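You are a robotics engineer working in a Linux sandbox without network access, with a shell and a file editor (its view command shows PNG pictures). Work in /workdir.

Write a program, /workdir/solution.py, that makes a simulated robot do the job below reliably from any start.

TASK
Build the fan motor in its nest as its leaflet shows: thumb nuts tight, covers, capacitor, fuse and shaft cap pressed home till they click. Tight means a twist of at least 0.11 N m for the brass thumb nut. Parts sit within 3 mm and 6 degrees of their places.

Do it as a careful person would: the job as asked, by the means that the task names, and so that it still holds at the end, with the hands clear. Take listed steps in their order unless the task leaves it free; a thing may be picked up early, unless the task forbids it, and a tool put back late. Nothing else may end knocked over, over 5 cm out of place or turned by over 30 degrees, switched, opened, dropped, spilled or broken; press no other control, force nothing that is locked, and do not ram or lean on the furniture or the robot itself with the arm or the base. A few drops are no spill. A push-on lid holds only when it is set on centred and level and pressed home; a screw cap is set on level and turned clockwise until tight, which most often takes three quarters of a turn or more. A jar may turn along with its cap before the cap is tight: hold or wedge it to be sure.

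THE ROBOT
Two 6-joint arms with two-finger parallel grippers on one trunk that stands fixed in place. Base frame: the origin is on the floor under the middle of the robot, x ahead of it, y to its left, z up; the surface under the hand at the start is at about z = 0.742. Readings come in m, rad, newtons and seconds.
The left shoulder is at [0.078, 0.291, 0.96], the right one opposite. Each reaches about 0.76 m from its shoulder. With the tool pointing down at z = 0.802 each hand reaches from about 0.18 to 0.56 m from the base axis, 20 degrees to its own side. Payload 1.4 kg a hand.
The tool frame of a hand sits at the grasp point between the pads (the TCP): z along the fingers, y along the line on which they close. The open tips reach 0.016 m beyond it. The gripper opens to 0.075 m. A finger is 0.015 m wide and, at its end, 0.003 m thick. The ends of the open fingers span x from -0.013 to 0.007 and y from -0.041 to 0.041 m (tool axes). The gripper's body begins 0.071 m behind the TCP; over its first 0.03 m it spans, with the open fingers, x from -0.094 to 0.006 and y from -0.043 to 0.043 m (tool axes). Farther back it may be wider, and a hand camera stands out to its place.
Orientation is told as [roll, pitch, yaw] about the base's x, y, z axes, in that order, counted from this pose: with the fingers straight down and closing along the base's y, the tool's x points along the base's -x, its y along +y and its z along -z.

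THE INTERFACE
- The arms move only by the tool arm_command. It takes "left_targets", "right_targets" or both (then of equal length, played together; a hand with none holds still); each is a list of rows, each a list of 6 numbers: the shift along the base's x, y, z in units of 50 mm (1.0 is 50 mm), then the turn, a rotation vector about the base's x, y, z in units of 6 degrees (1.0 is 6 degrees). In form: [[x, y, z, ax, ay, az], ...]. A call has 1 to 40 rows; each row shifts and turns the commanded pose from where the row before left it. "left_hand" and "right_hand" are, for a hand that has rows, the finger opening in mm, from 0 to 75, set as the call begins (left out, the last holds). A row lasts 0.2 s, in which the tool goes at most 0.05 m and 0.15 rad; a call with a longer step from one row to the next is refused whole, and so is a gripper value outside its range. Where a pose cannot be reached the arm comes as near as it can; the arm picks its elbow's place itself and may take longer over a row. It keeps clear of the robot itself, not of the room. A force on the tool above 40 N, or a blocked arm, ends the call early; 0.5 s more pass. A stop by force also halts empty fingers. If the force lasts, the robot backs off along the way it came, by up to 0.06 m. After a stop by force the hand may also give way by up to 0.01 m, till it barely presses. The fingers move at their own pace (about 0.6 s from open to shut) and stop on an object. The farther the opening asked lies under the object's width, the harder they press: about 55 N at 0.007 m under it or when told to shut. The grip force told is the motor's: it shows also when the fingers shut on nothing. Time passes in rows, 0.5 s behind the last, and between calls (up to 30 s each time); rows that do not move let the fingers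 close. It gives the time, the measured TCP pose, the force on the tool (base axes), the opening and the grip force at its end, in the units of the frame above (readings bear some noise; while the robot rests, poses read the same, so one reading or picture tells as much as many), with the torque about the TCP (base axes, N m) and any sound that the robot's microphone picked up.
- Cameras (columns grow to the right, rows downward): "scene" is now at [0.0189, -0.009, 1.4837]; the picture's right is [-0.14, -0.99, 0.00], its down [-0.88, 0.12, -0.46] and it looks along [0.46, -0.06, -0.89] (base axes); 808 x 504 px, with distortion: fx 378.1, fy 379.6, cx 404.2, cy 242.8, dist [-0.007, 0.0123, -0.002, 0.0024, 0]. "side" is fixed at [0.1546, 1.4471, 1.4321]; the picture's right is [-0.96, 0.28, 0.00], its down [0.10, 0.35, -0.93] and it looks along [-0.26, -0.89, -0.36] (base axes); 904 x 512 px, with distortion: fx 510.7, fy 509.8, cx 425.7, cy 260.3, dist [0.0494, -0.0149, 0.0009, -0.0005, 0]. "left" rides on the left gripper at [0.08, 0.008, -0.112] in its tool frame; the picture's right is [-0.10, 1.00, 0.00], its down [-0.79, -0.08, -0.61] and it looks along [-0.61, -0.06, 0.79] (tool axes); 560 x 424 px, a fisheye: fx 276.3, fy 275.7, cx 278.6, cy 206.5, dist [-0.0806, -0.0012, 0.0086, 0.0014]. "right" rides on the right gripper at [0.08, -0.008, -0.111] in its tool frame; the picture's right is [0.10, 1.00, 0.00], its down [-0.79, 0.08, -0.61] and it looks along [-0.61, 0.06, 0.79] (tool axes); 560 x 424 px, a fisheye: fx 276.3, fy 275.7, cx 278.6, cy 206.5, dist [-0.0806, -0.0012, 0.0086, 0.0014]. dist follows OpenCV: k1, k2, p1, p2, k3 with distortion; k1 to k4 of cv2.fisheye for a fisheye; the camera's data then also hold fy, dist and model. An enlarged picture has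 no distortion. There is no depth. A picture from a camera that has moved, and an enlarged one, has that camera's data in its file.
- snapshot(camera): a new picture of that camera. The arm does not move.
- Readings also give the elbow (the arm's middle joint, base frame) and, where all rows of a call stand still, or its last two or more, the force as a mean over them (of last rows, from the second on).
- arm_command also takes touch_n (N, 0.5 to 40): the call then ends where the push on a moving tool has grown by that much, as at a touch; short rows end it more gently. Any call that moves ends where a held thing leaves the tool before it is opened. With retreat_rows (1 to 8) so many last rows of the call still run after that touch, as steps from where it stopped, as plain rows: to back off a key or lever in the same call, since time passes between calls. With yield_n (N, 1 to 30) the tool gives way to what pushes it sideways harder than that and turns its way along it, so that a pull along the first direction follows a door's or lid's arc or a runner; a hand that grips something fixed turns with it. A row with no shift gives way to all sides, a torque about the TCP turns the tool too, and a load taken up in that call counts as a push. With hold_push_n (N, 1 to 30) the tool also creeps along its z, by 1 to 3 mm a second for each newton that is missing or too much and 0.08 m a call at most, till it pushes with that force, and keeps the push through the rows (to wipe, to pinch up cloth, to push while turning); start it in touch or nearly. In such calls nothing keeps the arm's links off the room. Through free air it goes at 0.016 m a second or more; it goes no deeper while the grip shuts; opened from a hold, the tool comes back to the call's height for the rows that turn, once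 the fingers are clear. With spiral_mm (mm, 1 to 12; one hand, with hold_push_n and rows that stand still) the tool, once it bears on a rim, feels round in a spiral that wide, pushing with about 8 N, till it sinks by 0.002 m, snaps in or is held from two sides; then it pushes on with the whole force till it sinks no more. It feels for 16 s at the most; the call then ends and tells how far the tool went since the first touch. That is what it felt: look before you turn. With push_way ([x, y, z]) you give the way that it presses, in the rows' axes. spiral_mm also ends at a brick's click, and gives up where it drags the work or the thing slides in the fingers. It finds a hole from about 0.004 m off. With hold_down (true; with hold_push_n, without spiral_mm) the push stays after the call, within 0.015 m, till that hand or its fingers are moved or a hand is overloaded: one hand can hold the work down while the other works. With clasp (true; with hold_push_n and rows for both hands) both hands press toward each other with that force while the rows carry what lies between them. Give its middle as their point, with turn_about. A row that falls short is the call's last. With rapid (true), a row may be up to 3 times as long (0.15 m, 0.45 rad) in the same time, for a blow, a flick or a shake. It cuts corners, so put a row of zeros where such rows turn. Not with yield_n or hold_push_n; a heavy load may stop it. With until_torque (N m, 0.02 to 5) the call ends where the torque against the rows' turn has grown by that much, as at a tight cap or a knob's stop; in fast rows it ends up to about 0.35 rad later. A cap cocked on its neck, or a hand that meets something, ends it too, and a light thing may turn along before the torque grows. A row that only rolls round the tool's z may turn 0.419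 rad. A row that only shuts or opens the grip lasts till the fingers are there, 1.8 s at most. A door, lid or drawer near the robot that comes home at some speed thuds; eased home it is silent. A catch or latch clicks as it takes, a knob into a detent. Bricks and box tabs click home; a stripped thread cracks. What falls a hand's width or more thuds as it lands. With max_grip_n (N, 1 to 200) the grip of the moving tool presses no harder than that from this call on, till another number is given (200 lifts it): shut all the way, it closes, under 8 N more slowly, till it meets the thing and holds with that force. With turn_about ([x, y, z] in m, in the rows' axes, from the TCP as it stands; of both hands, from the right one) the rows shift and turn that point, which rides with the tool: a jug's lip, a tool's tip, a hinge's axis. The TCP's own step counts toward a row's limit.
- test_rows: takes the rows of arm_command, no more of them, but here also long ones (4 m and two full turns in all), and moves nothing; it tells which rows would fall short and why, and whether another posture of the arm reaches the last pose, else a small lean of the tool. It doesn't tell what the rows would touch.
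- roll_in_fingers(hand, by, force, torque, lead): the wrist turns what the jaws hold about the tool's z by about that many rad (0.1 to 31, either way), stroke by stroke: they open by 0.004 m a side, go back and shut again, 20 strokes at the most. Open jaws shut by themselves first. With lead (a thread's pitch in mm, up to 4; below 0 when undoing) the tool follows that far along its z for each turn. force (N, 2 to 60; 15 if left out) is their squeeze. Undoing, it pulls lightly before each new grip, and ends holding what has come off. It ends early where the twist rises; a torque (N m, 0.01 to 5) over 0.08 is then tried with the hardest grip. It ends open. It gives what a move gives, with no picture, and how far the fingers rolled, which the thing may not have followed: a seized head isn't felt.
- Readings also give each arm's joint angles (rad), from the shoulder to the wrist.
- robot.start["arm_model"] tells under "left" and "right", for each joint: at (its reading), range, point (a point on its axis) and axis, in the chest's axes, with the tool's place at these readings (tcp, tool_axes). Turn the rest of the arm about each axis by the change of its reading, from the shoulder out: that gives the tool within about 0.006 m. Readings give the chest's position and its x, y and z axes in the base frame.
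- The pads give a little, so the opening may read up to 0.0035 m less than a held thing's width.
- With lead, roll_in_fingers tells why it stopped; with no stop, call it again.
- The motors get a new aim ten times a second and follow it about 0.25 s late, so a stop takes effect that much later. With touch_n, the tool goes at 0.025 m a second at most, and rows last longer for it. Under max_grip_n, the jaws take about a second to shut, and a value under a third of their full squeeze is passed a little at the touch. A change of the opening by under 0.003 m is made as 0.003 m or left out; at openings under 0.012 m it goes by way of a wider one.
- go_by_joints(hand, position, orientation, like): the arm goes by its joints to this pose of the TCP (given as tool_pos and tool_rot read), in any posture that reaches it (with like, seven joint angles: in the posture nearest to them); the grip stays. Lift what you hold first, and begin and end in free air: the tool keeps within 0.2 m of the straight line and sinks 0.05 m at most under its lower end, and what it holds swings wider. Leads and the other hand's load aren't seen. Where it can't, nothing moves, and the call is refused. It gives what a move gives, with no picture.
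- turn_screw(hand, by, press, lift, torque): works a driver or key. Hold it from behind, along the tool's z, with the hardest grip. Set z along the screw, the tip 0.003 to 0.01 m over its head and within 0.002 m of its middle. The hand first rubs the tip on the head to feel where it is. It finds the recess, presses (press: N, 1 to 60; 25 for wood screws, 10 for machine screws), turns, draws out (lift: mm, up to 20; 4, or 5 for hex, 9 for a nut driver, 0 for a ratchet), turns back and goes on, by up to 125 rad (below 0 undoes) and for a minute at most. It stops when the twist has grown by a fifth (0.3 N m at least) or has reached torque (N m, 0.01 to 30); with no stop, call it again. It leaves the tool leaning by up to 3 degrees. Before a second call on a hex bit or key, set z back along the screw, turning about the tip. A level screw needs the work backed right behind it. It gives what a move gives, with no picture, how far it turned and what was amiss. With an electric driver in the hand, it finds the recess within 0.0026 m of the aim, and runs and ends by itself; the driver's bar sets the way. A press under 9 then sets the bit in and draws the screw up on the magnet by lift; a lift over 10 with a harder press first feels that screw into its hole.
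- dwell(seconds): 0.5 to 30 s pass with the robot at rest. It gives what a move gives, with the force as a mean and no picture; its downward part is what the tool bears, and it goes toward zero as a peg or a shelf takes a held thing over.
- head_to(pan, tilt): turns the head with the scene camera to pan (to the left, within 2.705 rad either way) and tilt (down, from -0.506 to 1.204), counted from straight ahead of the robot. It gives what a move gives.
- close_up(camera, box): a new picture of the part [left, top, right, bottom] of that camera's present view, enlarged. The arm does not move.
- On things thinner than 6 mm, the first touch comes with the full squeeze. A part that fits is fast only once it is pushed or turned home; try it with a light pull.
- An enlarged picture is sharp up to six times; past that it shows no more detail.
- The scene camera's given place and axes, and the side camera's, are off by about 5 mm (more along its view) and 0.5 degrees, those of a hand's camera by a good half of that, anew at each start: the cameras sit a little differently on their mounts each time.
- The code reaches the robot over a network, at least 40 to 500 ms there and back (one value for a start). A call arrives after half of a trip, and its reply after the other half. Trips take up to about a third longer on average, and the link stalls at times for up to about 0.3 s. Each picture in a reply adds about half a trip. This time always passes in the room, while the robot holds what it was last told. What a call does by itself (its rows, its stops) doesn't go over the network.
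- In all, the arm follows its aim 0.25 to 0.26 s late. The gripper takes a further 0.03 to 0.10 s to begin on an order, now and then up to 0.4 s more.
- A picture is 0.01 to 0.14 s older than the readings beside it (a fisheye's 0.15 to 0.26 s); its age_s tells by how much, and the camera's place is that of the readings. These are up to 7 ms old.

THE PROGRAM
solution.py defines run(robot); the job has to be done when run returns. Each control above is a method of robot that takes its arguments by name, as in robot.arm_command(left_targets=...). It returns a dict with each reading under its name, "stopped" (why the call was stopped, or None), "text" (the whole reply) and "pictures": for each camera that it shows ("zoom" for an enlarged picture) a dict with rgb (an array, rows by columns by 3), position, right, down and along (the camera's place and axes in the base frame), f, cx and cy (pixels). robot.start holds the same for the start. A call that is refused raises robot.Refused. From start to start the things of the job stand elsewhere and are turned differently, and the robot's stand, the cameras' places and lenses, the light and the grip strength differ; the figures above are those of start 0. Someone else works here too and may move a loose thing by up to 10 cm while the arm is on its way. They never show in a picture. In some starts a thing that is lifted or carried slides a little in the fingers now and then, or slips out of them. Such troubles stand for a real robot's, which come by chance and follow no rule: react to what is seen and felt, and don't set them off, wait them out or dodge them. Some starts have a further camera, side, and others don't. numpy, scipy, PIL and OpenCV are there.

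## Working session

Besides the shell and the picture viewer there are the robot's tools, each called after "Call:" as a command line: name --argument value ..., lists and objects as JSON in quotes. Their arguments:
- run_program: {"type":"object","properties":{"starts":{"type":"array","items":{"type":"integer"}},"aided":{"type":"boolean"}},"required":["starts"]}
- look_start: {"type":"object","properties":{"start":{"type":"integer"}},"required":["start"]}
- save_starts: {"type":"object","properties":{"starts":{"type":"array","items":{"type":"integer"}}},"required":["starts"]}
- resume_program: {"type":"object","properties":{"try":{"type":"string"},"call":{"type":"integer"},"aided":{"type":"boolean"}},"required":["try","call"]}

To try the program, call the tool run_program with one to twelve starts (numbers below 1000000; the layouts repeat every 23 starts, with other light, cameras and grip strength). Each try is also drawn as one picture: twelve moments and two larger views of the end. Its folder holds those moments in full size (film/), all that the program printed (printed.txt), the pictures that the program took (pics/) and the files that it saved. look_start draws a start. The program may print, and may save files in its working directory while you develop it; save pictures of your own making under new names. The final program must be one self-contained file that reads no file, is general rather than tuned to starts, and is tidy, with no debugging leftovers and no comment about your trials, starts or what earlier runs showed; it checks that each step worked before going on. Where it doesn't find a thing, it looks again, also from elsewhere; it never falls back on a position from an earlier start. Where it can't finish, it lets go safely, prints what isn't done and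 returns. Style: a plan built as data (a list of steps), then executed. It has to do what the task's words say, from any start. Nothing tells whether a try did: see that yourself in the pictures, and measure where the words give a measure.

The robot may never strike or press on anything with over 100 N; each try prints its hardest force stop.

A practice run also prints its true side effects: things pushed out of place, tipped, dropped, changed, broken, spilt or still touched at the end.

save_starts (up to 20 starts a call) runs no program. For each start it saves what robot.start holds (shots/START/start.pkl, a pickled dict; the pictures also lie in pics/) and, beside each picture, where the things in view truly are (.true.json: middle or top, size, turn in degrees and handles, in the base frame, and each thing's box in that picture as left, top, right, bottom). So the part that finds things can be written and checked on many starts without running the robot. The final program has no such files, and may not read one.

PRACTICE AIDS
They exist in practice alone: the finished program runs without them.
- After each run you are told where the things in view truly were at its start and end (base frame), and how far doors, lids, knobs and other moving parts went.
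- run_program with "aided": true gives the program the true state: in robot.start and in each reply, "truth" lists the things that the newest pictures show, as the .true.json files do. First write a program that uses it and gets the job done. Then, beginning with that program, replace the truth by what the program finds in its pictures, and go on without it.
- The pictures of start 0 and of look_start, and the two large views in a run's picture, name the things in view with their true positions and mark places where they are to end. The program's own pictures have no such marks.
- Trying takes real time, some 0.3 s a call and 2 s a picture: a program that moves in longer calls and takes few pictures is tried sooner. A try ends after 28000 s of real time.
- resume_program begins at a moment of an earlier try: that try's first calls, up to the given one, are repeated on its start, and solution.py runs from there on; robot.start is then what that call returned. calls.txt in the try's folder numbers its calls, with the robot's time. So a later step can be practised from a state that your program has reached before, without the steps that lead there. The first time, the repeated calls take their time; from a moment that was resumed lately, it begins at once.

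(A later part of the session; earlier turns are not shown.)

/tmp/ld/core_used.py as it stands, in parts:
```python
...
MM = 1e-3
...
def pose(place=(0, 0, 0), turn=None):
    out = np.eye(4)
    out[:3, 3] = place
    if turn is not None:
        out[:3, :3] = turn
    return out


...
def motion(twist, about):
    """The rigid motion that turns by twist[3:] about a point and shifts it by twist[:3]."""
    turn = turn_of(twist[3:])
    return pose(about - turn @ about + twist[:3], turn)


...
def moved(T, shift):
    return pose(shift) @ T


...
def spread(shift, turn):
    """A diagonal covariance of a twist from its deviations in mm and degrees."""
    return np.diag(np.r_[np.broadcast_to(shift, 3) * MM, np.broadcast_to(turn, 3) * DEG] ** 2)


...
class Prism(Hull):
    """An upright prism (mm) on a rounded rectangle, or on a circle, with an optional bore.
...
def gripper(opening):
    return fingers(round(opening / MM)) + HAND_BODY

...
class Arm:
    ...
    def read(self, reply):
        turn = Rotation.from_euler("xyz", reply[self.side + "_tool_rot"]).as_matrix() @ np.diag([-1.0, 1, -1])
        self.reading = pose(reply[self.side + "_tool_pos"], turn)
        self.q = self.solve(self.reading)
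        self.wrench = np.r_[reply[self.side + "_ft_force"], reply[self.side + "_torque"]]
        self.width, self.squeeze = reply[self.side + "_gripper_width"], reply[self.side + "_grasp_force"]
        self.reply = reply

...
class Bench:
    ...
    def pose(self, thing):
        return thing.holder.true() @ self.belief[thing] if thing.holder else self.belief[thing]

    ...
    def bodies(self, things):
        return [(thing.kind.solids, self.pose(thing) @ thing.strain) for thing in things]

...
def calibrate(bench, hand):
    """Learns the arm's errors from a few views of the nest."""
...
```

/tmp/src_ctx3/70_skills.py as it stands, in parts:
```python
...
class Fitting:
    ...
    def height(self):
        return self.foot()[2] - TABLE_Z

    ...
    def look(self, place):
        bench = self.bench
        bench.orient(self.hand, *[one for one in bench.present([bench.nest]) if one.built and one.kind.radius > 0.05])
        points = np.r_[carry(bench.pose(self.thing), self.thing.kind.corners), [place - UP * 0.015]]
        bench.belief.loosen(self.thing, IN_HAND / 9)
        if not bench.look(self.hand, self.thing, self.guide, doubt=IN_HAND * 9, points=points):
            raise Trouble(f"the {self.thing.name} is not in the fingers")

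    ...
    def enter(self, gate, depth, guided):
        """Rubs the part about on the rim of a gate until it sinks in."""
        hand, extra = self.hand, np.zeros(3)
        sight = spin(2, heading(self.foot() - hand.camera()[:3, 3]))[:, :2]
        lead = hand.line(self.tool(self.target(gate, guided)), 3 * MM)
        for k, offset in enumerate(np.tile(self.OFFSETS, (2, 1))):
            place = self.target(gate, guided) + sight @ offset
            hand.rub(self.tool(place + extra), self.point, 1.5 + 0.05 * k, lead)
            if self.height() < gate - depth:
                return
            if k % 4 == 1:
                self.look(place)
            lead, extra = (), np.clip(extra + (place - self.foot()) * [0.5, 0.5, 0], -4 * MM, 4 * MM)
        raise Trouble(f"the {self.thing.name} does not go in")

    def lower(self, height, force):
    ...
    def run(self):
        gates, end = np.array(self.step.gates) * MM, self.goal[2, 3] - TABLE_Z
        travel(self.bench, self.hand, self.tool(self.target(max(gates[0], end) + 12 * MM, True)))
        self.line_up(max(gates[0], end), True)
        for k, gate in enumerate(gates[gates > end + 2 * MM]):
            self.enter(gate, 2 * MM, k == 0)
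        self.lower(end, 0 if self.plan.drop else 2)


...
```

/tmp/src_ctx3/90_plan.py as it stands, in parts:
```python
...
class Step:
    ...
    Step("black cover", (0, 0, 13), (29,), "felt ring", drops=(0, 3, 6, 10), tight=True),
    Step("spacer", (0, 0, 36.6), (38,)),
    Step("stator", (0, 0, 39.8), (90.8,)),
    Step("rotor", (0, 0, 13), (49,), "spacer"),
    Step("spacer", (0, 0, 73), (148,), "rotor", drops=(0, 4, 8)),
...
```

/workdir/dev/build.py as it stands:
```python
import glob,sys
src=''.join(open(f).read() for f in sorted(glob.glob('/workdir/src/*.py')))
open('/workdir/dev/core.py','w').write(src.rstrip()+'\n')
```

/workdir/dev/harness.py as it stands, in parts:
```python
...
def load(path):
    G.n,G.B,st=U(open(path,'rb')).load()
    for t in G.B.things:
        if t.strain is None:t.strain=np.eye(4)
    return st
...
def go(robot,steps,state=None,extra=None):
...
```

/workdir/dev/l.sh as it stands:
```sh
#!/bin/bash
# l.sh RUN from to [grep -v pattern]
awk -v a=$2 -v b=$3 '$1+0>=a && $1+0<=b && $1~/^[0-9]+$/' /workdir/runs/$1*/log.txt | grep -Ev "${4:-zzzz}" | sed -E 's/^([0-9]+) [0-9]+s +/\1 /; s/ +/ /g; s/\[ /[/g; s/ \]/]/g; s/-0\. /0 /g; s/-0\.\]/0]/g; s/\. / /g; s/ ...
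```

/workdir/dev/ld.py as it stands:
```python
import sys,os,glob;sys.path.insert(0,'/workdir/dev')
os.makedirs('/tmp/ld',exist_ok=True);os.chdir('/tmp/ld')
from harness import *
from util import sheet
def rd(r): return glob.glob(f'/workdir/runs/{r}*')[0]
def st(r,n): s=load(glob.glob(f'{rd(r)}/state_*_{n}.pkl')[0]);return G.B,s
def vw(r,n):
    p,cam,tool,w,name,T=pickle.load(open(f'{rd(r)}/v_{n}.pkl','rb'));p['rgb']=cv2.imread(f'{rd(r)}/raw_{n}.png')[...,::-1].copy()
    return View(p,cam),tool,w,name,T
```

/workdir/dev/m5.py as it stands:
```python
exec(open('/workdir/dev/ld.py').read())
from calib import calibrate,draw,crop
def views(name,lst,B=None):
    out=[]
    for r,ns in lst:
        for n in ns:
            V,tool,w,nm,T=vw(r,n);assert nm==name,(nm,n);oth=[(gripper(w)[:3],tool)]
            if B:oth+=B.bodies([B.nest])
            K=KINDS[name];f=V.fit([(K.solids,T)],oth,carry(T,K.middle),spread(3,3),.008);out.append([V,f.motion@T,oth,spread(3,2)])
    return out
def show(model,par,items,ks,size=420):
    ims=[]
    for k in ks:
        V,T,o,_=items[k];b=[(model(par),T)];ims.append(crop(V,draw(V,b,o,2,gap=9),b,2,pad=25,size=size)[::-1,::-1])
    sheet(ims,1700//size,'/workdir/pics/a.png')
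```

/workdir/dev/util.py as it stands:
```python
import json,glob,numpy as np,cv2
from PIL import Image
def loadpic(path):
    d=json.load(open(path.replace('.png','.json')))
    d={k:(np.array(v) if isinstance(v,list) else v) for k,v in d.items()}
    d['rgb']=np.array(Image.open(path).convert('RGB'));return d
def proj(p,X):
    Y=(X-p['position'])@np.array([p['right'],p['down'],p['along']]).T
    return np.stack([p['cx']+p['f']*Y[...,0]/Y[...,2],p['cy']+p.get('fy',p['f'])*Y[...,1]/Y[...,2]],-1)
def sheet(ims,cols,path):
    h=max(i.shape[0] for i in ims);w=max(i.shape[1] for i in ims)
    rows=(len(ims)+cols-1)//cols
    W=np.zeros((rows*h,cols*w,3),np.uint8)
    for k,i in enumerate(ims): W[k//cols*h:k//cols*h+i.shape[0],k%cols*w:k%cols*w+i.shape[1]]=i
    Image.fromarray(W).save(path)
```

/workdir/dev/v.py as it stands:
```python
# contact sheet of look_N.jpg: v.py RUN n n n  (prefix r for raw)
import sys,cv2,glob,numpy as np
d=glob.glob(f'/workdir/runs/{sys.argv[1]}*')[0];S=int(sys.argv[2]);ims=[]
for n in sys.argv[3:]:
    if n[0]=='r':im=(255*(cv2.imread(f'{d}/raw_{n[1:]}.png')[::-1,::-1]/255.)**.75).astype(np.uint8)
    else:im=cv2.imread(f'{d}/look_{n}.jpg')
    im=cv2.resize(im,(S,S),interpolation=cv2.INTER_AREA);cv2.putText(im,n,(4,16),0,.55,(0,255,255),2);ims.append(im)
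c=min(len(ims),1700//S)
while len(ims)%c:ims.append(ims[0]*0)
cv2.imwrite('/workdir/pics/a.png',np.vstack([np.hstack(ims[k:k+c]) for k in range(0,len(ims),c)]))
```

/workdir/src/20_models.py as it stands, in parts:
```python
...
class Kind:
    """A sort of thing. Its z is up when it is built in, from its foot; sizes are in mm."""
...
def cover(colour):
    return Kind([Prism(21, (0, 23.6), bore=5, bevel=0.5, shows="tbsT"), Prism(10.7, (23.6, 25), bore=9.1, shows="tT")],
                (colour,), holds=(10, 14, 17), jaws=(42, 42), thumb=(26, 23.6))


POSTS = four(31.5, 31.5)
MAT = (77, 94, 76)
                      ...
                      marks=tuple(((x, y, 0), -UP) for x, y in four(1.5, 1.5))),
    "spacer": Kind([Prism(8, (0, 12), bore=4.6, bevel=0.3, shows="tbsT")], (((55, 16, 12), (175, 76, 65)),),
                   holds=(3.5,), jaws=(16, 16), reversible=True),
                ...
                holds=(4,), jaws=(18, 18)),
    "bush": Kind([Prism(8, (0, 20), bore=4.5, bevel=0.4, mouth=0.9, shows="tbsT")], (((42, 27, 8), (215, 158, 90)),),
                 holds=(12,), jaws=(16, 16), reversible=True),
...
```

View /workdir/pics/a.png

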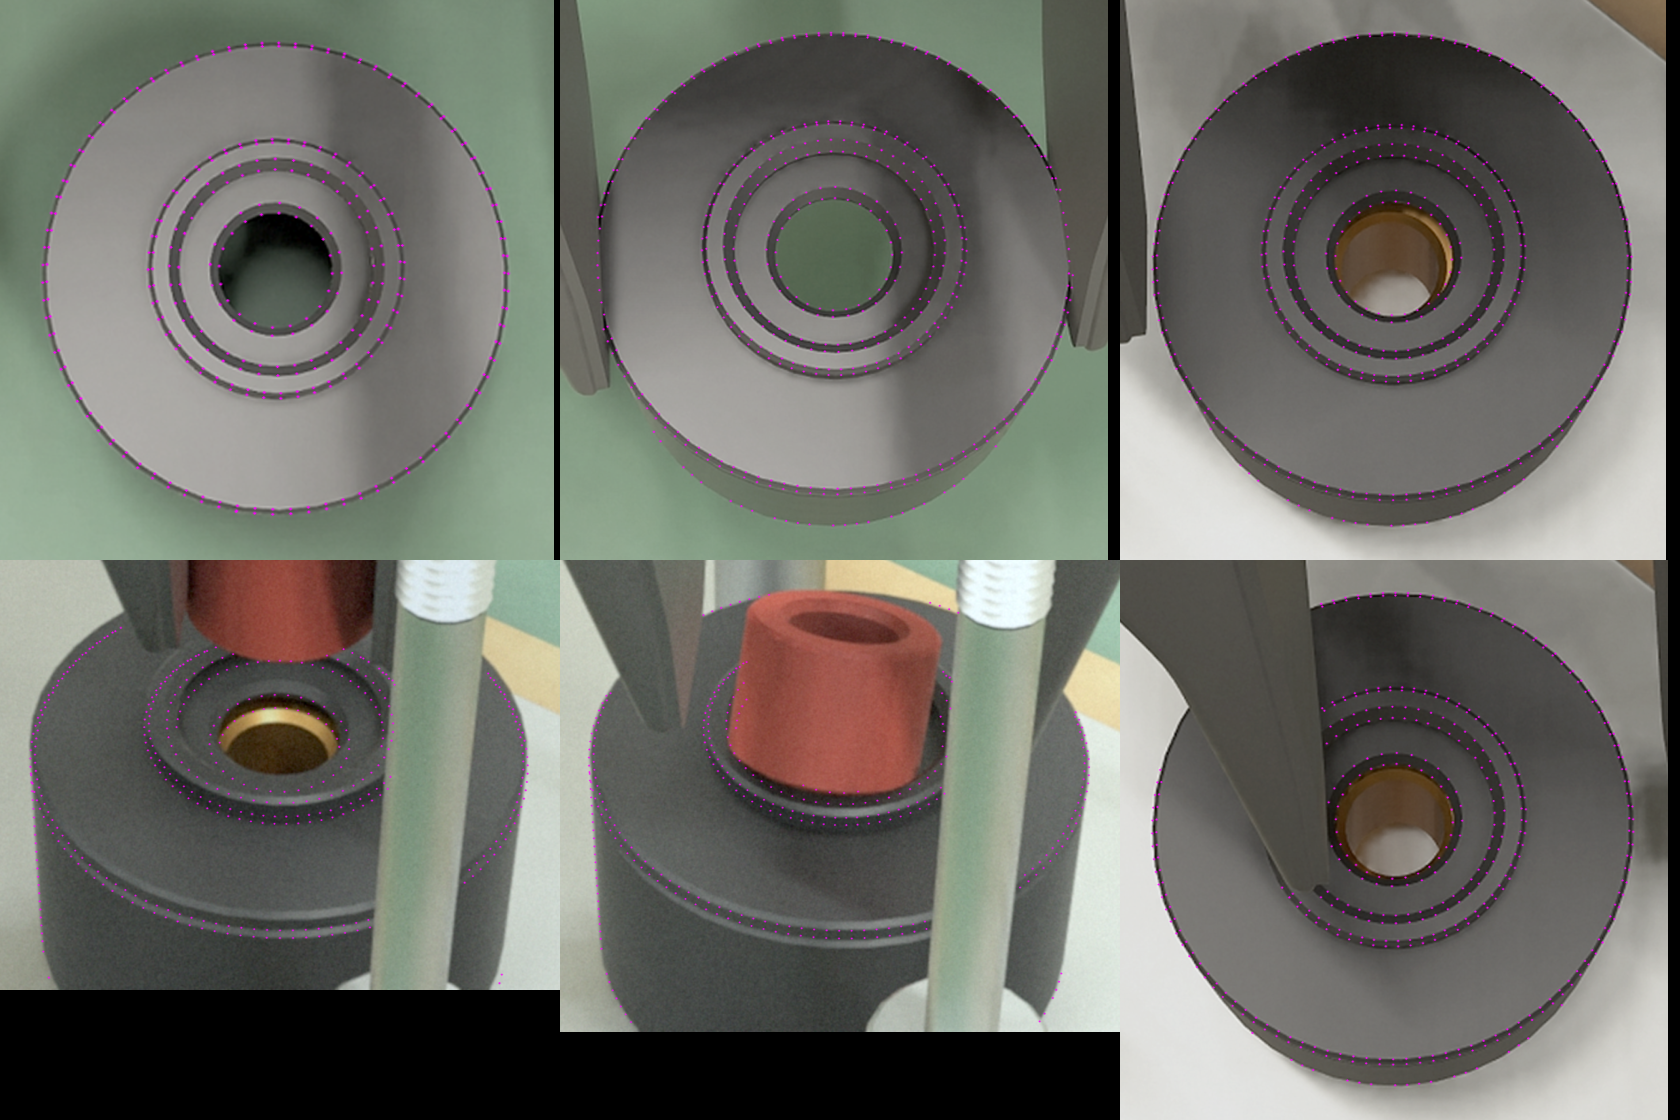

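```bash
cd /workdir; cat > /tmp/c.py <<'E'
exec(open('/workdir/dev/m5.py').read())
B,_=st('015_start0',106)
def cov(p): return [Prism(21,(0,p['g']),bevel=.4,shows='tbs',bore=19),Prism(21,(p['g'],p['h']),bore=p['b'],bevel=.4,mouth=.8,shows='tT'),Prism(p['R'],(p['h']-.5,25),bore=p['B'],bevel=.4,mouth=.8,shows='tT')]
t=next(t for t in B.things if t.name=='black cover')
for g,h in((21,23),(20.5,22.5),(20,22)):
  par=dict(g=g,h=h,b=5.1,R=11.4,B=8.7)
  it=[]
  for n in (131,138,94,86):
    V,tool,w,nm,T=vw('015_start0',n);oth=[(gripper(w)[:3],tool)]+B.bodies([B.nest])
    if n>130: oth.append((KINDS['spacer'].solids,T));T=B.pose(t);T=pose(T[:3,3])
    best=max((V.fit([(cov(par),moved(T,UP*dz))],oth,T[:3,3],spread(2,.5),0) for dz in (0,)),key=lambda f:f.support)
    fs=[(V.fit([(cov(par),moved(T,UP*dz))],oth,T[:3,3],spread(1.5,.5),0),dz) for dz in (-.002,-.001,0,.001,.002)]
    f,dz=max(fs,key=lambda f:f[0].support)
    it.append([V,f.motion@moved(T,UP*dz),oth,spread(1,1)])
  par=calibrate(cov,par,['g','h','b','R','B'],it,iters=(1.3,1,1,1))
  if g==21:show(cov,par,it,[0,1,2],560)
E
python /tmp/c.py
```

```text
g=20.51(0.02) h=22.57(0.01) b=5.11(0.01) R=11.38(0.01) B=8.71(0.01)
support [0.6  0.64 0.8  0.8 ]
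g=20.49(0.02) h=22.55(0.01) b=5.11(0.01) R=11.40(0.01) B=8.71(0.01)
support [0.6  0.64 0.8  0.8 ]
g=20.49(0.02) h=22.54(0.01) b=5.11(0.01) R=11.40(0.01) B=8.71(0.01)
support [0.6  0.64 0.8  0.8 ]
```

View /workdir/pics/a.png

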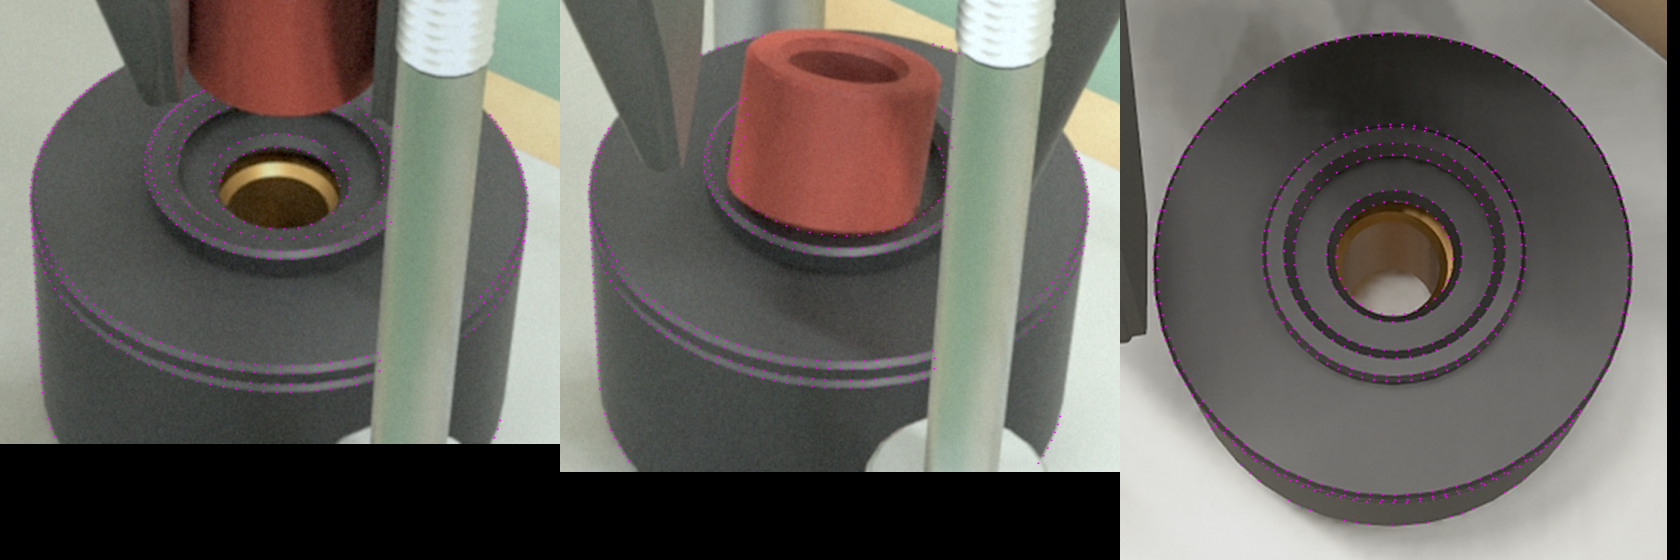

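```bash
cd /workdir; python - <<'E'
p='src/20_models.py';s=open(p).read()
a=s.index('    return Kind([Prism(21,');b=s.index('POSTS = four')
s=s[:a]+'''    return Kind([Prism(21, (0, 20.5), bore=19, bevel=0.4, shows="tbs"),
                 Prism(21, (20.5, 22.5), bore=5.1, bevel=0.4, mouth=0.8, shows="tT"),
                 Prism(11.4, (22, 25), bore=8.7, bevel=0.4, mouth=0.8, shows="tT")],
                (colour,), holds=(10, 14, 17), jaws=(42, 42), thumb=(26, 22.5))


'''+s[b:]
s=s.replace('Prism(8, (0, 12), bore=4.6, bevel=0.3,','Prism(8, (0, 12), bore=4.5, bevel=0.4, mouth=0.8,')
s=s.replace('bevel=0.4, mouth=0.9, shows="tbsT")], (((42','bevel=0.4, mouth=0.8, shows="tbsT")], (((42')
open(p,'w').write(s)
E
python dev/build.py; cat dev/m3.py | head -40; python - <<'E'
import pickle
d=pickle.load(open('/workdir/runs/007_start0/data.pkl','rb'))
print(type(d),len(d));print([(p.get('tag'),p['rgb'].shape[0],int(p['f'])) for p in d] if isinstance(d,list) else d.keys())
E
```

```text
from calib import *
O=lambda p:type('o',(),p)
def ring(p):
    g=O(p);return [Prism(g.r,(0,g.h),bore=g.i,fillet=g.f,mouth=g.m)]
def cover(p):
    g=O(p);return [Prism(g.r,(0,g.h),bore=g.i,fillet=g.f,shows='tbsT'),Prism(g.r2,(g.h,25),bore=g.i2,shows='tT')]
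def stator(p):
    g=O(p);return [Prism(40,(g.z0,g.z1),g.c,bore=g.i,shows='tbsT'),Prism(g.co,(g.z1,42),bore=g.ci,fillet=g.f,shows='t'),Prism(g.co,(0,g.z0),bore=g.ci,shows='')]+[Prism(g.hr,(g.z1-.1,g.z1),at=(a*g.s,b*g.s),shows='t') for a in(1,-1) for b in(1,-1)]
def shield(p):
    g=O(p);S=[Prism(40,(g.z0,g.z1),g.c,shows='tb'),Prism(g.bo,(g.z1,29),bore=g.bi,shows='tbsT')]
    for a,b in((1,1),(1,-1),(-1,1),(-1,-1)):S+=[Prism(g.hr,(g.z1-.1,g.z1),at=(a*g.s,b*g.s),shows='t'),Prism(g.lr,(0,g.z0),at=(a*g.s,b*g.s),shows='bs'),Prism(g.vr,(g.z1-.1,g.z1),at=((a+b)*g.v/2,(a-b)*g.v/2),shows='t')]
    return S
def rotor(p):
    g=O(p);return [Prism(g.sr,(0,g.z0),shows='s'),Prism(22.5,(g.z0,g.z1),fillet=g.f),Prism(g.sr,(g.z1,135),fillet=.5,shows='ts')]
def box(p):
    g=O(p);return [Prism((g.x,g.y),(0,g.z),g.f,fillet=g.f)]
def cap(p):
    g=O(p);return [Prism(g.r,(-g.l,g.l),fillet=g.f)]
def stand(p):
    g=O(p);return [Prism(g.r,(0,g.z0),fillet=.5),Prism(g.r2,(g.z0,g.z1),bore=g.i,fillet=.5)]
Z=lambda x,y,a=0:pose((x,y,.742),spin(2,np.radians(a)))
M=dict(spacer=(ring,dict(r=8,h=12,i=4.7,f=.01,m=0),'h i',[Z(.456,-.113)]),
 bush=(ring,dict(r=8,h=20,i=4.5,f=.3,m=0),'h i f',[Z(.33,.227),Z(.535,.214)]),
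 felt=(ring,dict(r=18,h=16,i=11,f=.3,m=0),'h i f',[Z(.327,.165),Z(.258,.174)]),
 nut=(ring,dict(r=9,h=14,i=3.5,f=.01,m=0),'h i',[Z(.5,-.114),Z(.524,.01),Z(.311,-.07),Z(.532,-.271)]),
 cover=(cover,dict(r=21,h=23,i=4.7,f=.5,r2=10.3,i2=8.8),'h i f r2 i2',[Z(.31,.086),Z(.259,-.18)]),
 stator=(stator,dict(z0=9,z1=33,c=8,i=24,co=34,ci=25,f=4,hr=3,s=31.5),'z0 z1 c i co hr s',[Z(.415,.197,93)]),
 shield=(shield,dict(z0=18,z1=21,c=8,bo=10.3,bi=8.7,hr=3,s=31.5,lr=6,vr=5,v=28),'z0 z1 c bo bi hr s lr vr v',[Z(.378,-.149,-91)]),
 rotor=(rotor,dict(sr=4,z0=40,z1=62,f=.5),'sr z0 z1',[Z(.228,-.089)]),
 capacitor=(box,dict(x=19,y=15,z=18,f=.8),'y z f',[Z(.289,.002,65-90+90)]),
 fuse=(box,dict(x=11,y=12,z=14,f=.8),'x y z',[Z(.417,-.262,0)]),
 cap=(cap,dict(r=7,l=11,f=.8),'r l',[Z(.542,-.077,15)@pose((0,0,.007),spin(1,np.pi/2))]),
 stand=(stand,dict(r=32,z0=8,r2=25,z1=50,i=4.5),'r z0 r2 z1 i',[Z(.51,-.177)]))
PICS=[p for run in('007','005') for p in pickle.load(open(f'runs/{run}_start0/data.pkl','rb'))['pics'] if 'dist' not in p and not p['tag'].startswith('grip')]
NEST=[Prism((92,52),(0,12),1,shows='')]+[Prism(5,(12,100),at=(a*31.5,b*31.5),shows='') for a in(1,-1) for b in(1,-1)]
ims=[]
for name in sys.argv[1:]:
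    fn,par,free,Ts=M[name];S=fn(par);items=[]
    for p in PICS+[loadpic(f) for f in sorted(glob.glob('runs/004_start0/pics/*zoom.png'))]:
        V=View(p,cam(p));oth=[(NEST,Z(.44,.017,90))];hand='r' in p
<class 'dict'> 2
dict_keys(['log', 'pics'])
```

```bash
cd /workdir; cat > /tmp/c.py <<'E'
import sys;sys.path.insert(0,'/workdir/dev')
from util import *
import pickle
P=[p for run in('007',) for p in pickle.load(open(f'runs/{run}_start0/data.pkl','rb'))['pics'] if 'dist' not in p]
print([(k,p['tag']) for k,p in enumerate(P)])
ims=[cv2.resize((255*(p['rgb']/255.)**.75).astype(np.uint8)[::-1,::-1],(560,560)) for p in P if p['tag'].startswith(('shield','rotor','stator','cap','nut'))]
sheet(ims[:9],3,'/workdir/pics/a.png');print(len(ims))
E
python /tmp/c.py
```

```text
[(0, 'nest'), (1, 'nestw'), (2, 'nest'), (3, 'nestw'), (4, 'nest'), (5, 'nestw'), (6, 'nest'), (7, 'nestw'), (8, 'shield'), (9, 'shieldw'), (10, 'shield'), (11, 'shieldw'), (12, 'spacer'), (13, 'spacerw'), (14, 'nut'), (15, 'nutw'), (16, 'black'), (17, 'blackw'), (18, 'blue'), (19, 'bluew'), (20, 'cap'), (21, 'capw'), (22, 'rotor'), (23, 'rotorw'), (24, 'stand'), (25, 'standw'), (26, 'stator'), (27, 'statorw'), (28, 'stator'), (29, 'statorw'), (30, 'bush'), (31, 'bushw'), (32, 'felt'), (33, 'feltw'), (34, 'grip'), (35, 'gripw'), (36, 'grip'), (37, 'gripw'), (38, 'grip'), (39, 'gripw')]
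14
```

View /workdir/pics/a.png

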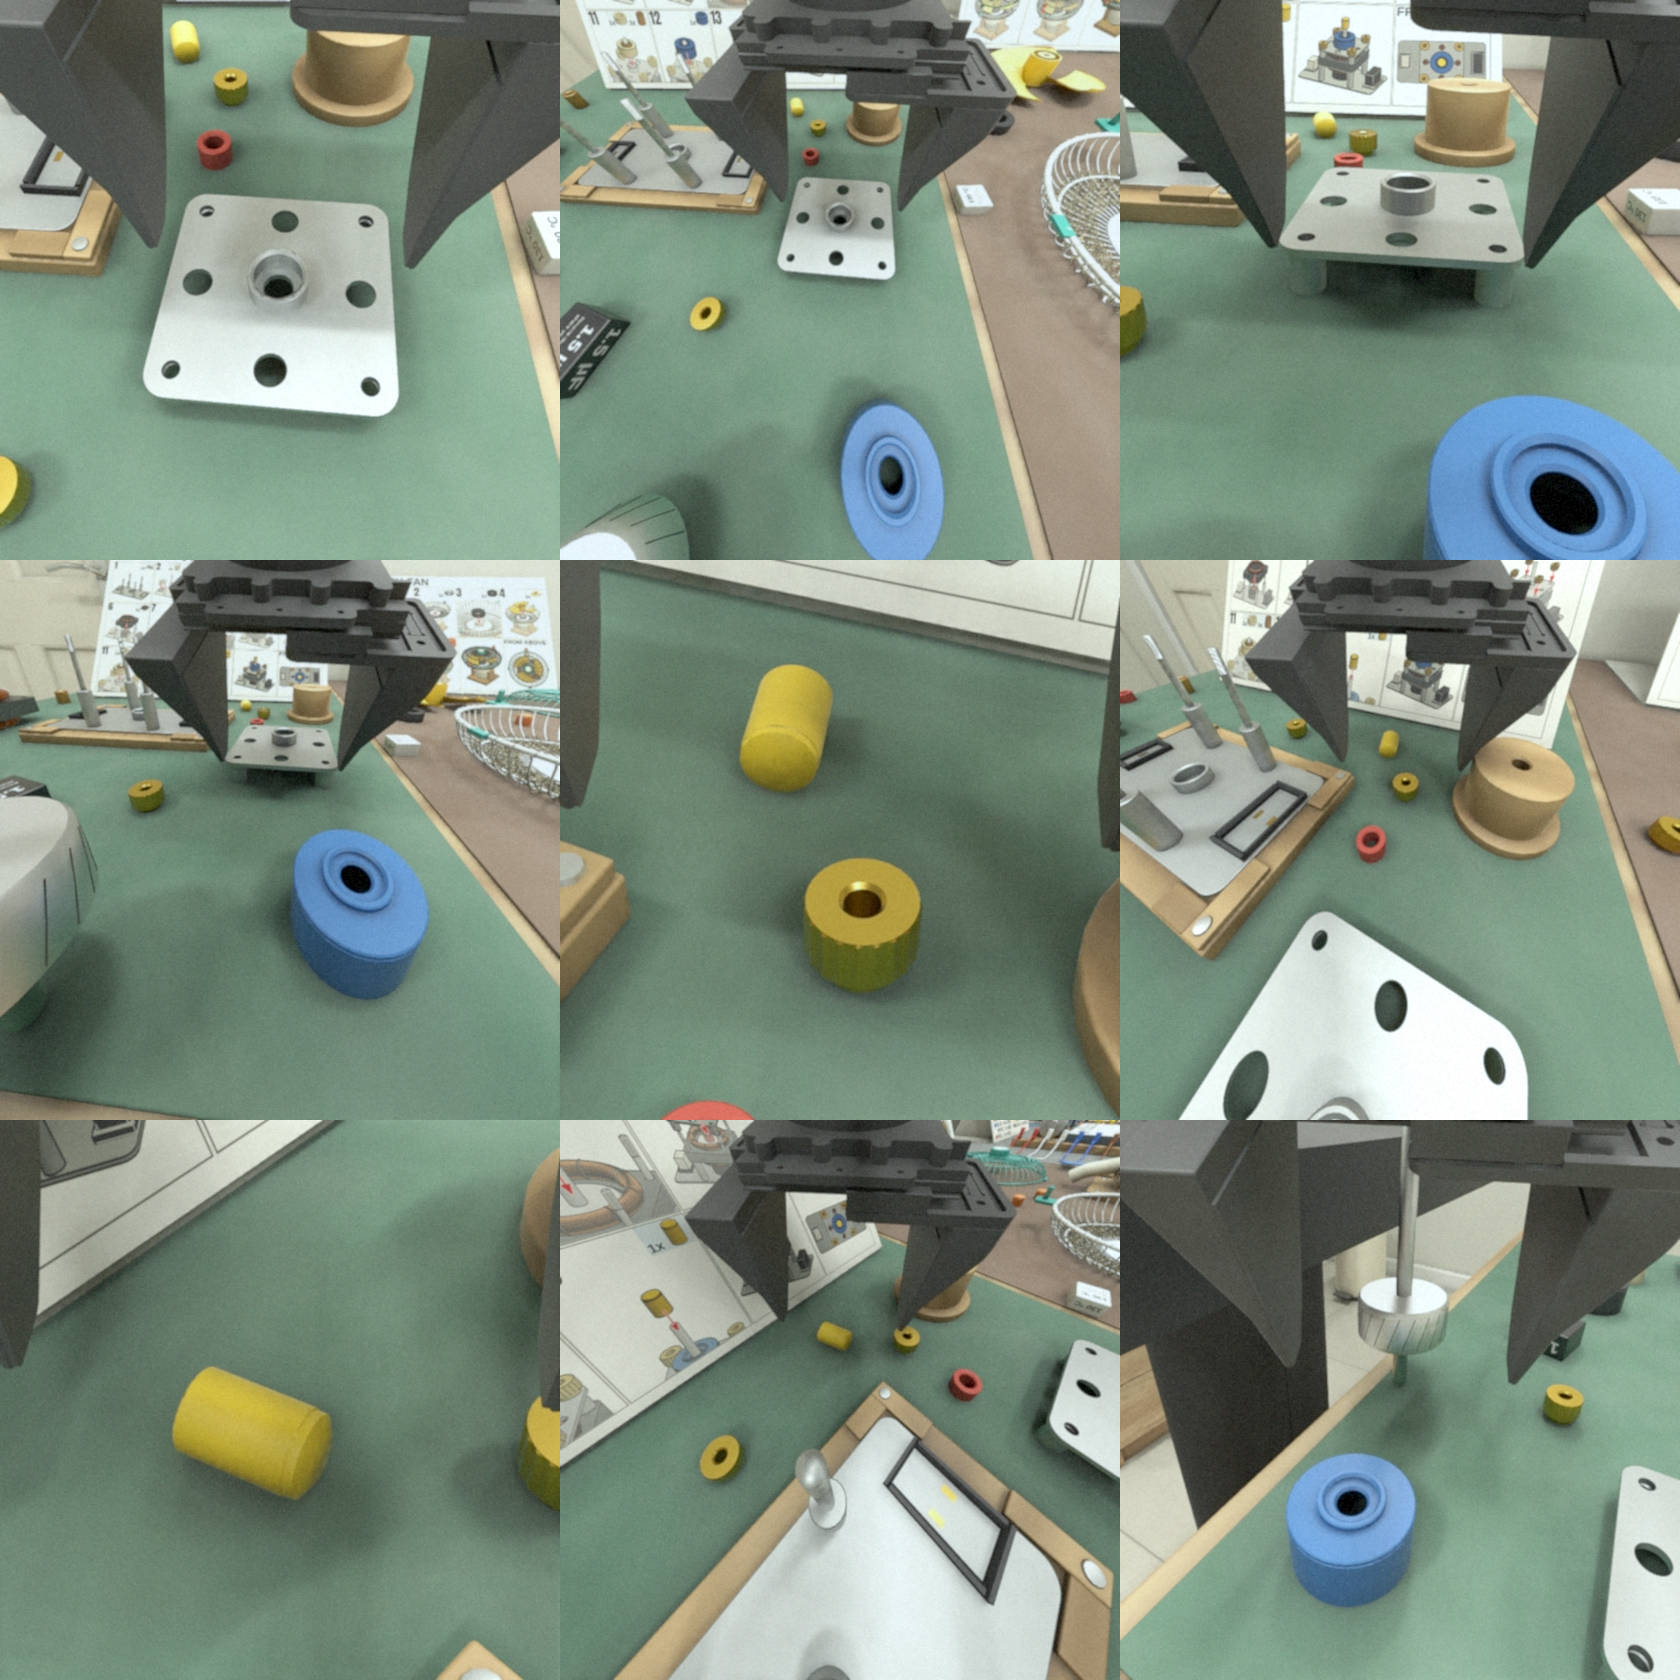

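```bash
cd /workdir
python - <<'E'
p='src/70_skills.py';s=open(p).read()
a=s.index('            if self.height() < gate - depth:');b=s.index('            lead, extra = (), np.clip')
s=s[:a]+'''            self.look(place)
            if self.height() < gate - depth:
                return
'''+s[b:]
s=s.replace('''        for k, gate in enumerate(gates[gates > end + 2 * MM]):
            self.enter(gate, 2 * MM, k == 0)''','''        for k, gate in enumerate(gates[gates > end + 2 * MM]):
            self.enter(gate, min(2 * MM, (gate - end) / 2), k == 0)''')
open(p,'w').write(s)
p='src/90_plan.py';s=open(p).read()
s=s.replace('Step("spacer", (0, 0, 36.6), (38,))','Step("spacer", (0, 0, 35.5), (38,), "black cover")').replace('(0, 0, 13), (49,), "spacer")','(0, 0, 13), (47.5,), "spacer")')
open(p,'w').write(s)
E
python dev/build.py; cat > solution.py <<'E'
import sys;sys.path.insert(0,'/workdir/dev')
from harness import *
def run(robot): go(robot,range(5,10),('015_start0',106))
E
```

```text
(no output)
```

Call:
resume_program --try "015_start0" --call 106

```text
start 0: the program ran to its end; ended at 445 s after 98 calls; force stops 0; side effects: none; picture: runs/016_start0/film.png
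truly, at the start (base frame, m): stator middle [0.415, 0.197, 0.763], turned 93.0 degrees; rotor middle [0.228, -0.089, 0.809], turned 179.0 degrees; front motor shield middle [0.378, -0.149, 0.756], turned -91.0 degrees; bronze bush middle [0.33, 0.227, 0.752], turned -24.0 degrees; felt ring middle [0.327, 0.165, 0.75], turned 34.0 degrees; red spacer middle [0.456, -0.113, 0.748], turned -16.0 degrees; bronze bush middle [0.535, 0.214, 0.752], turned -158.0 degrees; felt ring middle [0.258, 0.174, 0.75], turned -10.0 degrees; red spacer middle [0.49, 0.253, 0.748], turned -175.0 degrees; brass thumb nut middle [0.524, 0.01, 0.749], turned 156.0 degrees; brass thumb nut middle [0.532, -0.271, 0.749], turned -44.0 degrees; brass thumb nut middle [0.5, -0.114, 0.749], turned 82.0 degrees; brass thumb nut middle [0.311, -0.07, 0.749], turned 128.0 degrees; black bearing cover middle [0.31, 0.086, 0.754], turned -167.0 degrees; blue bearing cover middle [0.259, -0.18, 0.754], turned 12.0 degrees; black capacitor middle [0.289, 0.002, 0.751], turned 65.0 degrees
truly, at the end (base frame, m): stator middle [0.439, 0.017, 0.801], turned 90.0 degrees; rotor middle [0.439, 0.017, 0.824], turned 179.0 degrees; front motor shield middle [0.378, -0.149, 0.756], turned -91.0 degrees; bronze bush middle [0.33, 0.227, 0.752], turned -24.0 degrees; felt ring middle [0.439, 0.016, 0.763], turned -24.0 degrees; red spacer middle [0.439, 0.016, 0.784], turned -17.0 degrees; bronze bush middle [0.439, 0.017, 0.765], turned 172.0 degrees; felt ring middle [0.258, 0.174, 0.75], turned -10.0 degrees; red spacer middle [0.422, 0.211, 0.748], turned -175.0 degrees; brass thumb nut middle [0.524, 0.01, 0.749], turned 156.0 degrees; brass thumb nut middle [0.532, -0.271, 0.749], turned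 -44.0 degrees; brass thumb nut middle [0.5, -0.114, 0.749], turned 82.0 degrees; brass thumb nut middle [0.311, -0.07, 0.749], turned 128.0 degrees; black bearing cover middle [0.439, 0.017, 0.768], turned 150.0 degrees; blue bearing cover middle [0.259, -0.18, 0.754], turned 12.0 degrees; black capacitor middle [0.289, 0.002, 0.751], turned 65.0 degrees
FAIL at call 204 Trouble('the spacer is not where it was')
```

```bash
cd /workdir; dev/l.sh 016_start0 128 210 'see nest|TEXT.*(dwell)'
```

```text
128 see spacer ok sup 0.65 n222 d [0.4 0.2 -0.4] [-0.1 0.2 0] at [0.3 -1.1 37.9] tilt [-0.3 0.5] yaw 89.9
128 see black cover ok sup 0.73 n488 d [-0.9 -0.6 0.9] [0.2 0.2 -0.1] at [0 -0.3 13.7] tilt [-0.3 0.2] yaw 45.2
129 r enter.rub 13 at [0.9 0.7 36.1] tilt [-0.3 0.2] yaw 89.8 F [-0.3 0.2 -0.3] w14.8 g55
131 see spacer ok sup 0.58 n180 d [0.1 0.1 -0.1] [-0.1 0.1 0] at [-0.2 -0.4 36] tilt [-0.3 0.2] yaw 90.0
131 see black cover ok sup 0.73 n483 d [-0.3 -0.5 0.6] [0 0.1 0] at [0.1 -0.3 13.8] tilt [-0.3 0.2] yaw 45.1
132 r lower.rub 14 at [0.7 -0.4 36] tilt [-0.2 0] yaw 90.1 F [1.5 1 0.3] w14.8 g55
133 r fit_part.let_go 2 tcp [441 13.4 798.6] F [-1.7 -0.4 -0.6] w14.8 g55
134 r let_go.grip 2 tcp [440.8 13.7 798.8] F [-0.4 -0.4 0.3] w22.6 g0
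135 r let_go.glide 6 tcp [439.2 12.5 810] F [-1.8 -0.7 -0.7] w22.6 g0
136 r fit_part.settle 14 tcp [437.9 10.8 808.5] F [0.5 -0.3 -0.1] w22.6 g0
138 see spacer ok sup 0.75 n222 d [-1.1 -1 1.2] [-0.2 0.4 0] at [0.4 -0.3 35.8] tilt [-0.3 0.5] yaw 90.0
138 ==== STEP 6 stator
138 PLAN stator left pitch 28>28 final True cost 3.3 open 75 goal at [0 0 39.8] tilt [0 0] yaw 0.0
139 r travel.park 28 tcp [112.3 -518.3 1001.9] F [1.1 -0.4 0.1] w22.6 g0
140 l travel.settle 32 tcp [399.9 198.4 825.5] F [-0.4 0.1 0] w74.8 g0
141 see stator ok sup 0.76 n225 d [0.1 -2.5 -5.2] [0.2 0.7 0.1] at [-180.1 -22.9 0] tilt [0.2 -0.1] yaw 92.9
142 l take.settle 14 tcp [402.3 196.6 824.1] F [-0.2 -0.1 0.1] w74.8 g0
143 see stator ok sup 0.74 n230 d [0.3 1.5 -0.4] [0 0 0.2] at [-180.6 -22.6 0] tilt [0.1 -0.1] yaw 92.9
144 l take.glide 10 tcp [416.1 198.5 795.9] F [-1.3 0.7 0.5] w74.8 g0
145 l home_in.nudge 2 tcp [417.7 197.5 793.5] F [-0.4 1.1 0.1] w74.8 g0
146 l take.grip 2 tcp [417.9 197.6 793.6] F [-0.1 -0.1 1.4] w68.7 g55
147 l take.settle 18 at [-185.7 -41.9 21.4] tilt [0.8 3.7] yaw 93.0 F [0.1 1.1 -4.8] w68.7 g55
148 see stator ok sup 0.63 n259 d [1.2 0 -0.8] [0 -2.2 0] at [-185.7 -40.1 20.7] tilt [0.9 1.5] yaw 92.9
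149 l travel.settle 27 at [-1.6 -5 91.3] tilt [0.5 1.5] yaw 89.8 F [-0.5 0.1 -5.8] w68.7 g55
151 see stator ok sup 0.62 n261 d [0.2 0 -0.1] [0 -0.2 0] at [-2.2 -6.2 87.9] tilt [0.7 1.8] yaw 89.6
152 l line_up.settle 15 at [-0.3 -4 90.8] tilt [0.6 1] yaw 90.1 F [1.9 -1.2 -5.5] w68.7 g55
154 see stator ok sup 0.63 n262 d [0 0 0] [-0.1 0 -0.1] at [0.6 -5.1 90.2] tilt [0.5 1.2] yaw 89.9
155 l line_up.settle 14 at [-2 -2.2 90.8] tilt [0.5 0.8] yaw 90.1 F [0.4 -0.7 -5.8] w68.7 g54
157 see stator ok sup 0.60 n262 d [0.1 0 0] [0 0 0] at [-2.2 -2.5 90.7] tilt [0.5 0.9] yaw 90.0
158 l line_up.settle 14 at [-1.7 -2 97.5] tilt [0.1 0.4] yaw 90.0 F [0.4 -0.1 -5.5] w68.7 g55
160 see stator ok sup 0.64 n261 d [0 0 0] [0 -0.1 0] at [-2.4 -1.6 97.6] tilt [0.2 0.3] yaw 90.1
161 l enter.rub 16 at [0.5 -4.1 90.8] tilt [-0.2 0.6] yaw 89.8 F [-0.1 -1.7 -6.8] w68.7 g55
163 see stator ok sup 0.65 n265 d [0.3 0 0] [0 -1.1 0] at [0.4 -3.2 91.2] tilt [-0.2 -0.5] yaw 89.9
164 l enter.rub 13 at [-0.1 -1.5 88.6] tilt [0 0.7] yaw 89.8 F [1.6 -0.9 -5.3] w68.7 g55
166 see stator ok sup 0.64 n266 d [0.1 0 -0.1] [0 0 0] at [0.2 -1.5 88.3] tilt [0 0.6] yaw 89.8
167 l lower.rub 30 at [-0.4 -1.2 37.1] tilt [0 0.2] yaw 90.0 F [0.5 -0.1 -5.6] w68.7 g55
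168 l fit_part.let_go 2 tcp [440.9 17.5 831.9] F [-0.3 -1.2 -5] w68.7 g55
169 l let_go.grip 2 tcp [445.5 15 839.5] F [0.7 0.6 -1.3] w73.7 g0
170 l let_go.glide 18 tcp [457.5 7.1 925] F [0.7 -0.5 -0.7] w73.7 g0
171 l fit_part.settle 14 tcp [468.4 1.5 951.3] F [0 -0.3 -0.2] w73.7 g0
173 see stator ok sup 0.82 n123 d [-0.7 0.3 -4.8] [0.1 -0.1 0.1] at [-0.4 -0.7 35.2] tilt [0.1 -0.1] yaw 90.1
173 ==== STEP 7 rotor
173 PLAN rotor right pitch 12>12 final True cost 2.5 open 22 goal at [0 0 13] tilt [0 0] yaw 0.0
174 l travel.park 26 tcp [108.8 531.5 1002] F [0.9 -0.1 -0.3] w73.7 g0
175 r travel.settle 36 tcp [218.7 -101.1 907.9] F [-0.6 -0.1 0.5] w22.6 g0
176 see rotor ok sup 0.76 n243 d [5.5 6.9 -8.6] [-0.8 1.2 -0.1] at [98.2 -210.4 -0.2] tilt [-0.4 0.7] yaw 89.6
177 r take.settle 15 tcp [223.4 -95.6 903.6] F [-0.4 -0.6 -0.9] w22.6 g0
178 see rotor ok sup 0.73 n255 d [-0.5 -0.4 -1.9] [-0.3 0.3 0.1] at [97.7 -210.1 -0.2] tilt [-0.4 0.8] yaw 89.7
179 r take.glide 22 tcp [235.2 -83 828.2] F [-0.4 0.7 0.9] w22.6 g0
180 r home_in.nudge 2 tcp [237.4 -82.4 826.9] F [-0.9 -0.2 0.9] w22.6 g0
181 r home_in.nudge 2 tcp [234.4 -84.3 824.6] F [-1.8 -1 -0.5] w22.6 g0
182 r home_in.nudge 2 tcp [235.2 -82.3 828.5] F [0.1 0.7 -1.4] w22.6 g0
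183 r take.grip 2 tcp [235.6 -82.4 828.6] F [0.7 0.2 -0.1] w7.2 g55
184 r take.settle 18 at [101.5 -212.9 30.6] tilt [-1.1 1.3] yaw 89.6 F [0.1 -0.1 -2.5] w7.2 g55
185 see rotor ok sup 0.71 n153 d [1.4 1.8 -1.2] [0 0.1 0] at [100 -211.6 29.6] tilt [-1.1 1.4] yaw 89.6
186 r travel.settle 27 at [2.6 -3.3 47.3] tilt [-0.8 1.1] yaw 90.1 F [0.7 1.1 -2.1] w7.2 g55
187 see stator ok sup 0.79 n123 d [0.4 0.5 -0.2] [0.8 -0.7 -0.1] at [-0.8 -0.3 35] tilt [0.8 -0.7] yaw 90.1
188 see rotor ok sup 0.67 n147 d [0 -0.3 0.6] [0.1 -0.1 0] at [1.7 -3.6 43] tilt [-0.8 1.4] yaw 90.2
188 see spacer NO sup 0.24 n10 d [0.6 0.7 -0.2] [0 0 0] at [0.4 -0.3 35.8] tilt [-0.3 0.5] yaw 90.0
189 r line_up.settle 15 at [1.4 -2.9 52] tilt [-0.2 0.4] yaw 90.0 F [1.7 1.1 -3.6] w7.2 g55
190 see stator ok sup 0.81 n110 d [0.3 0.6 -0.4] [0.3 -0.3 0] at [-1.1 -0.1 34.9] tilt [1.1 -1] yaw 90.1
191 see rotor ok sup 0.68 n153 d [-0.1 -0.2 0.3] [0.1 0 0] at [2.8 -2.8 50.9] tilt [-0.4 0.6] yaw 89.9
191 see spacer ok sup 0.62 n33 d [-0.9 -0.5 0.5] [0 0 0] at [0.8 -1.1 36.4] tilt [-0.3 0.5] yaw 90.0
192 r enter.rub 15 at [1.1 -2.8 45] tilt [-0.3 0.4] yaw 89.9 F [2.8 2.9 -1.9] w7.2 g55
193 see stator ok sup 0.84 n109 d [0.3 0.4 -0.2] [0.2 -0.2 -0.1] at [-1.3 0.1 34.8] tilt [1.2 -1] yaw 90.0
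194 see rotor ok sup 0.68 n147 d [-0.1 -0.1 0.1] [0 -0.1 0] at [2.3 -3.2 44.9] tilt [-0.4 0.5] yaw 89.9
194 see spacer NO sup 0.28 n14 d [-0.3 -0.2 0] [0 0 0] at [0.8 -1 36.4] tilt [-0.3 0.5] yaw 90.0
195 r lower.rub 24 at [-0.7 0.3 10.2] tilt [0 0] yaw 89.9 F [-1.3 -1.8 -3.6] w7.2 g55
196 r fit_part.let_go 2 tcp [443.5 15.5 839.6] F [1.4 1.5 -2.5] w7.2 g55
197 r let_go.grip 2 tcp [444.9 15.8 840.9] F [0.6 0.1 -0.3] w15.4 g0
198 r let_go.glide 35 tcp [437.6 8.9 974.2] F [1.4 1.5 0.4] w15.4 g0
199 r fit_part.settle 14 tcp [440.2 9.5 991.2] F [-0.4 -0.7 -0.3] w15.4 g0
201 see rotor ok sup 0.63 n220 d [-1.9 -0.8 -7.7] [-1.1 1.3 0] at [1.8 -3 5.2] tilt [-1 1.2] yaw 89.9
201 ==== STEP 8 spacer
201 PLAN spacer left pitch 16>16 final True cost 2.6 open 30 goal at [0 0 73] tilt [0 0] yaw -0.0
202 r travel.park 26 tcp [112.9 -513.5 1000.6] F [0.6 -1.3 0.2] w15.4 g0
203 l travel.settle 33 tcp [490.1 262.7 801.2] F [0 -0.7 0.1] w29.9 g0
204 see spacer NO sup 0.11 n225 d [-11.7 22.2 -8.2] [0.5 1.7 0.7] at [-240.3 51.5 0] tilt [0 0] yaw 89.8
204 see spacer NO sup 0.09 n212 d [-13.8 25.1 -10] [-0.2 1.9 0.9] at [-240.3 51.5 0] tilt [0 0] yaw 89.8
204 Traceback (most recent call last):
```

```bash
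cd /workdir; python dev/v.py 016_start0 560 141 148 166 173 178 201
```

```text
(no output)
```

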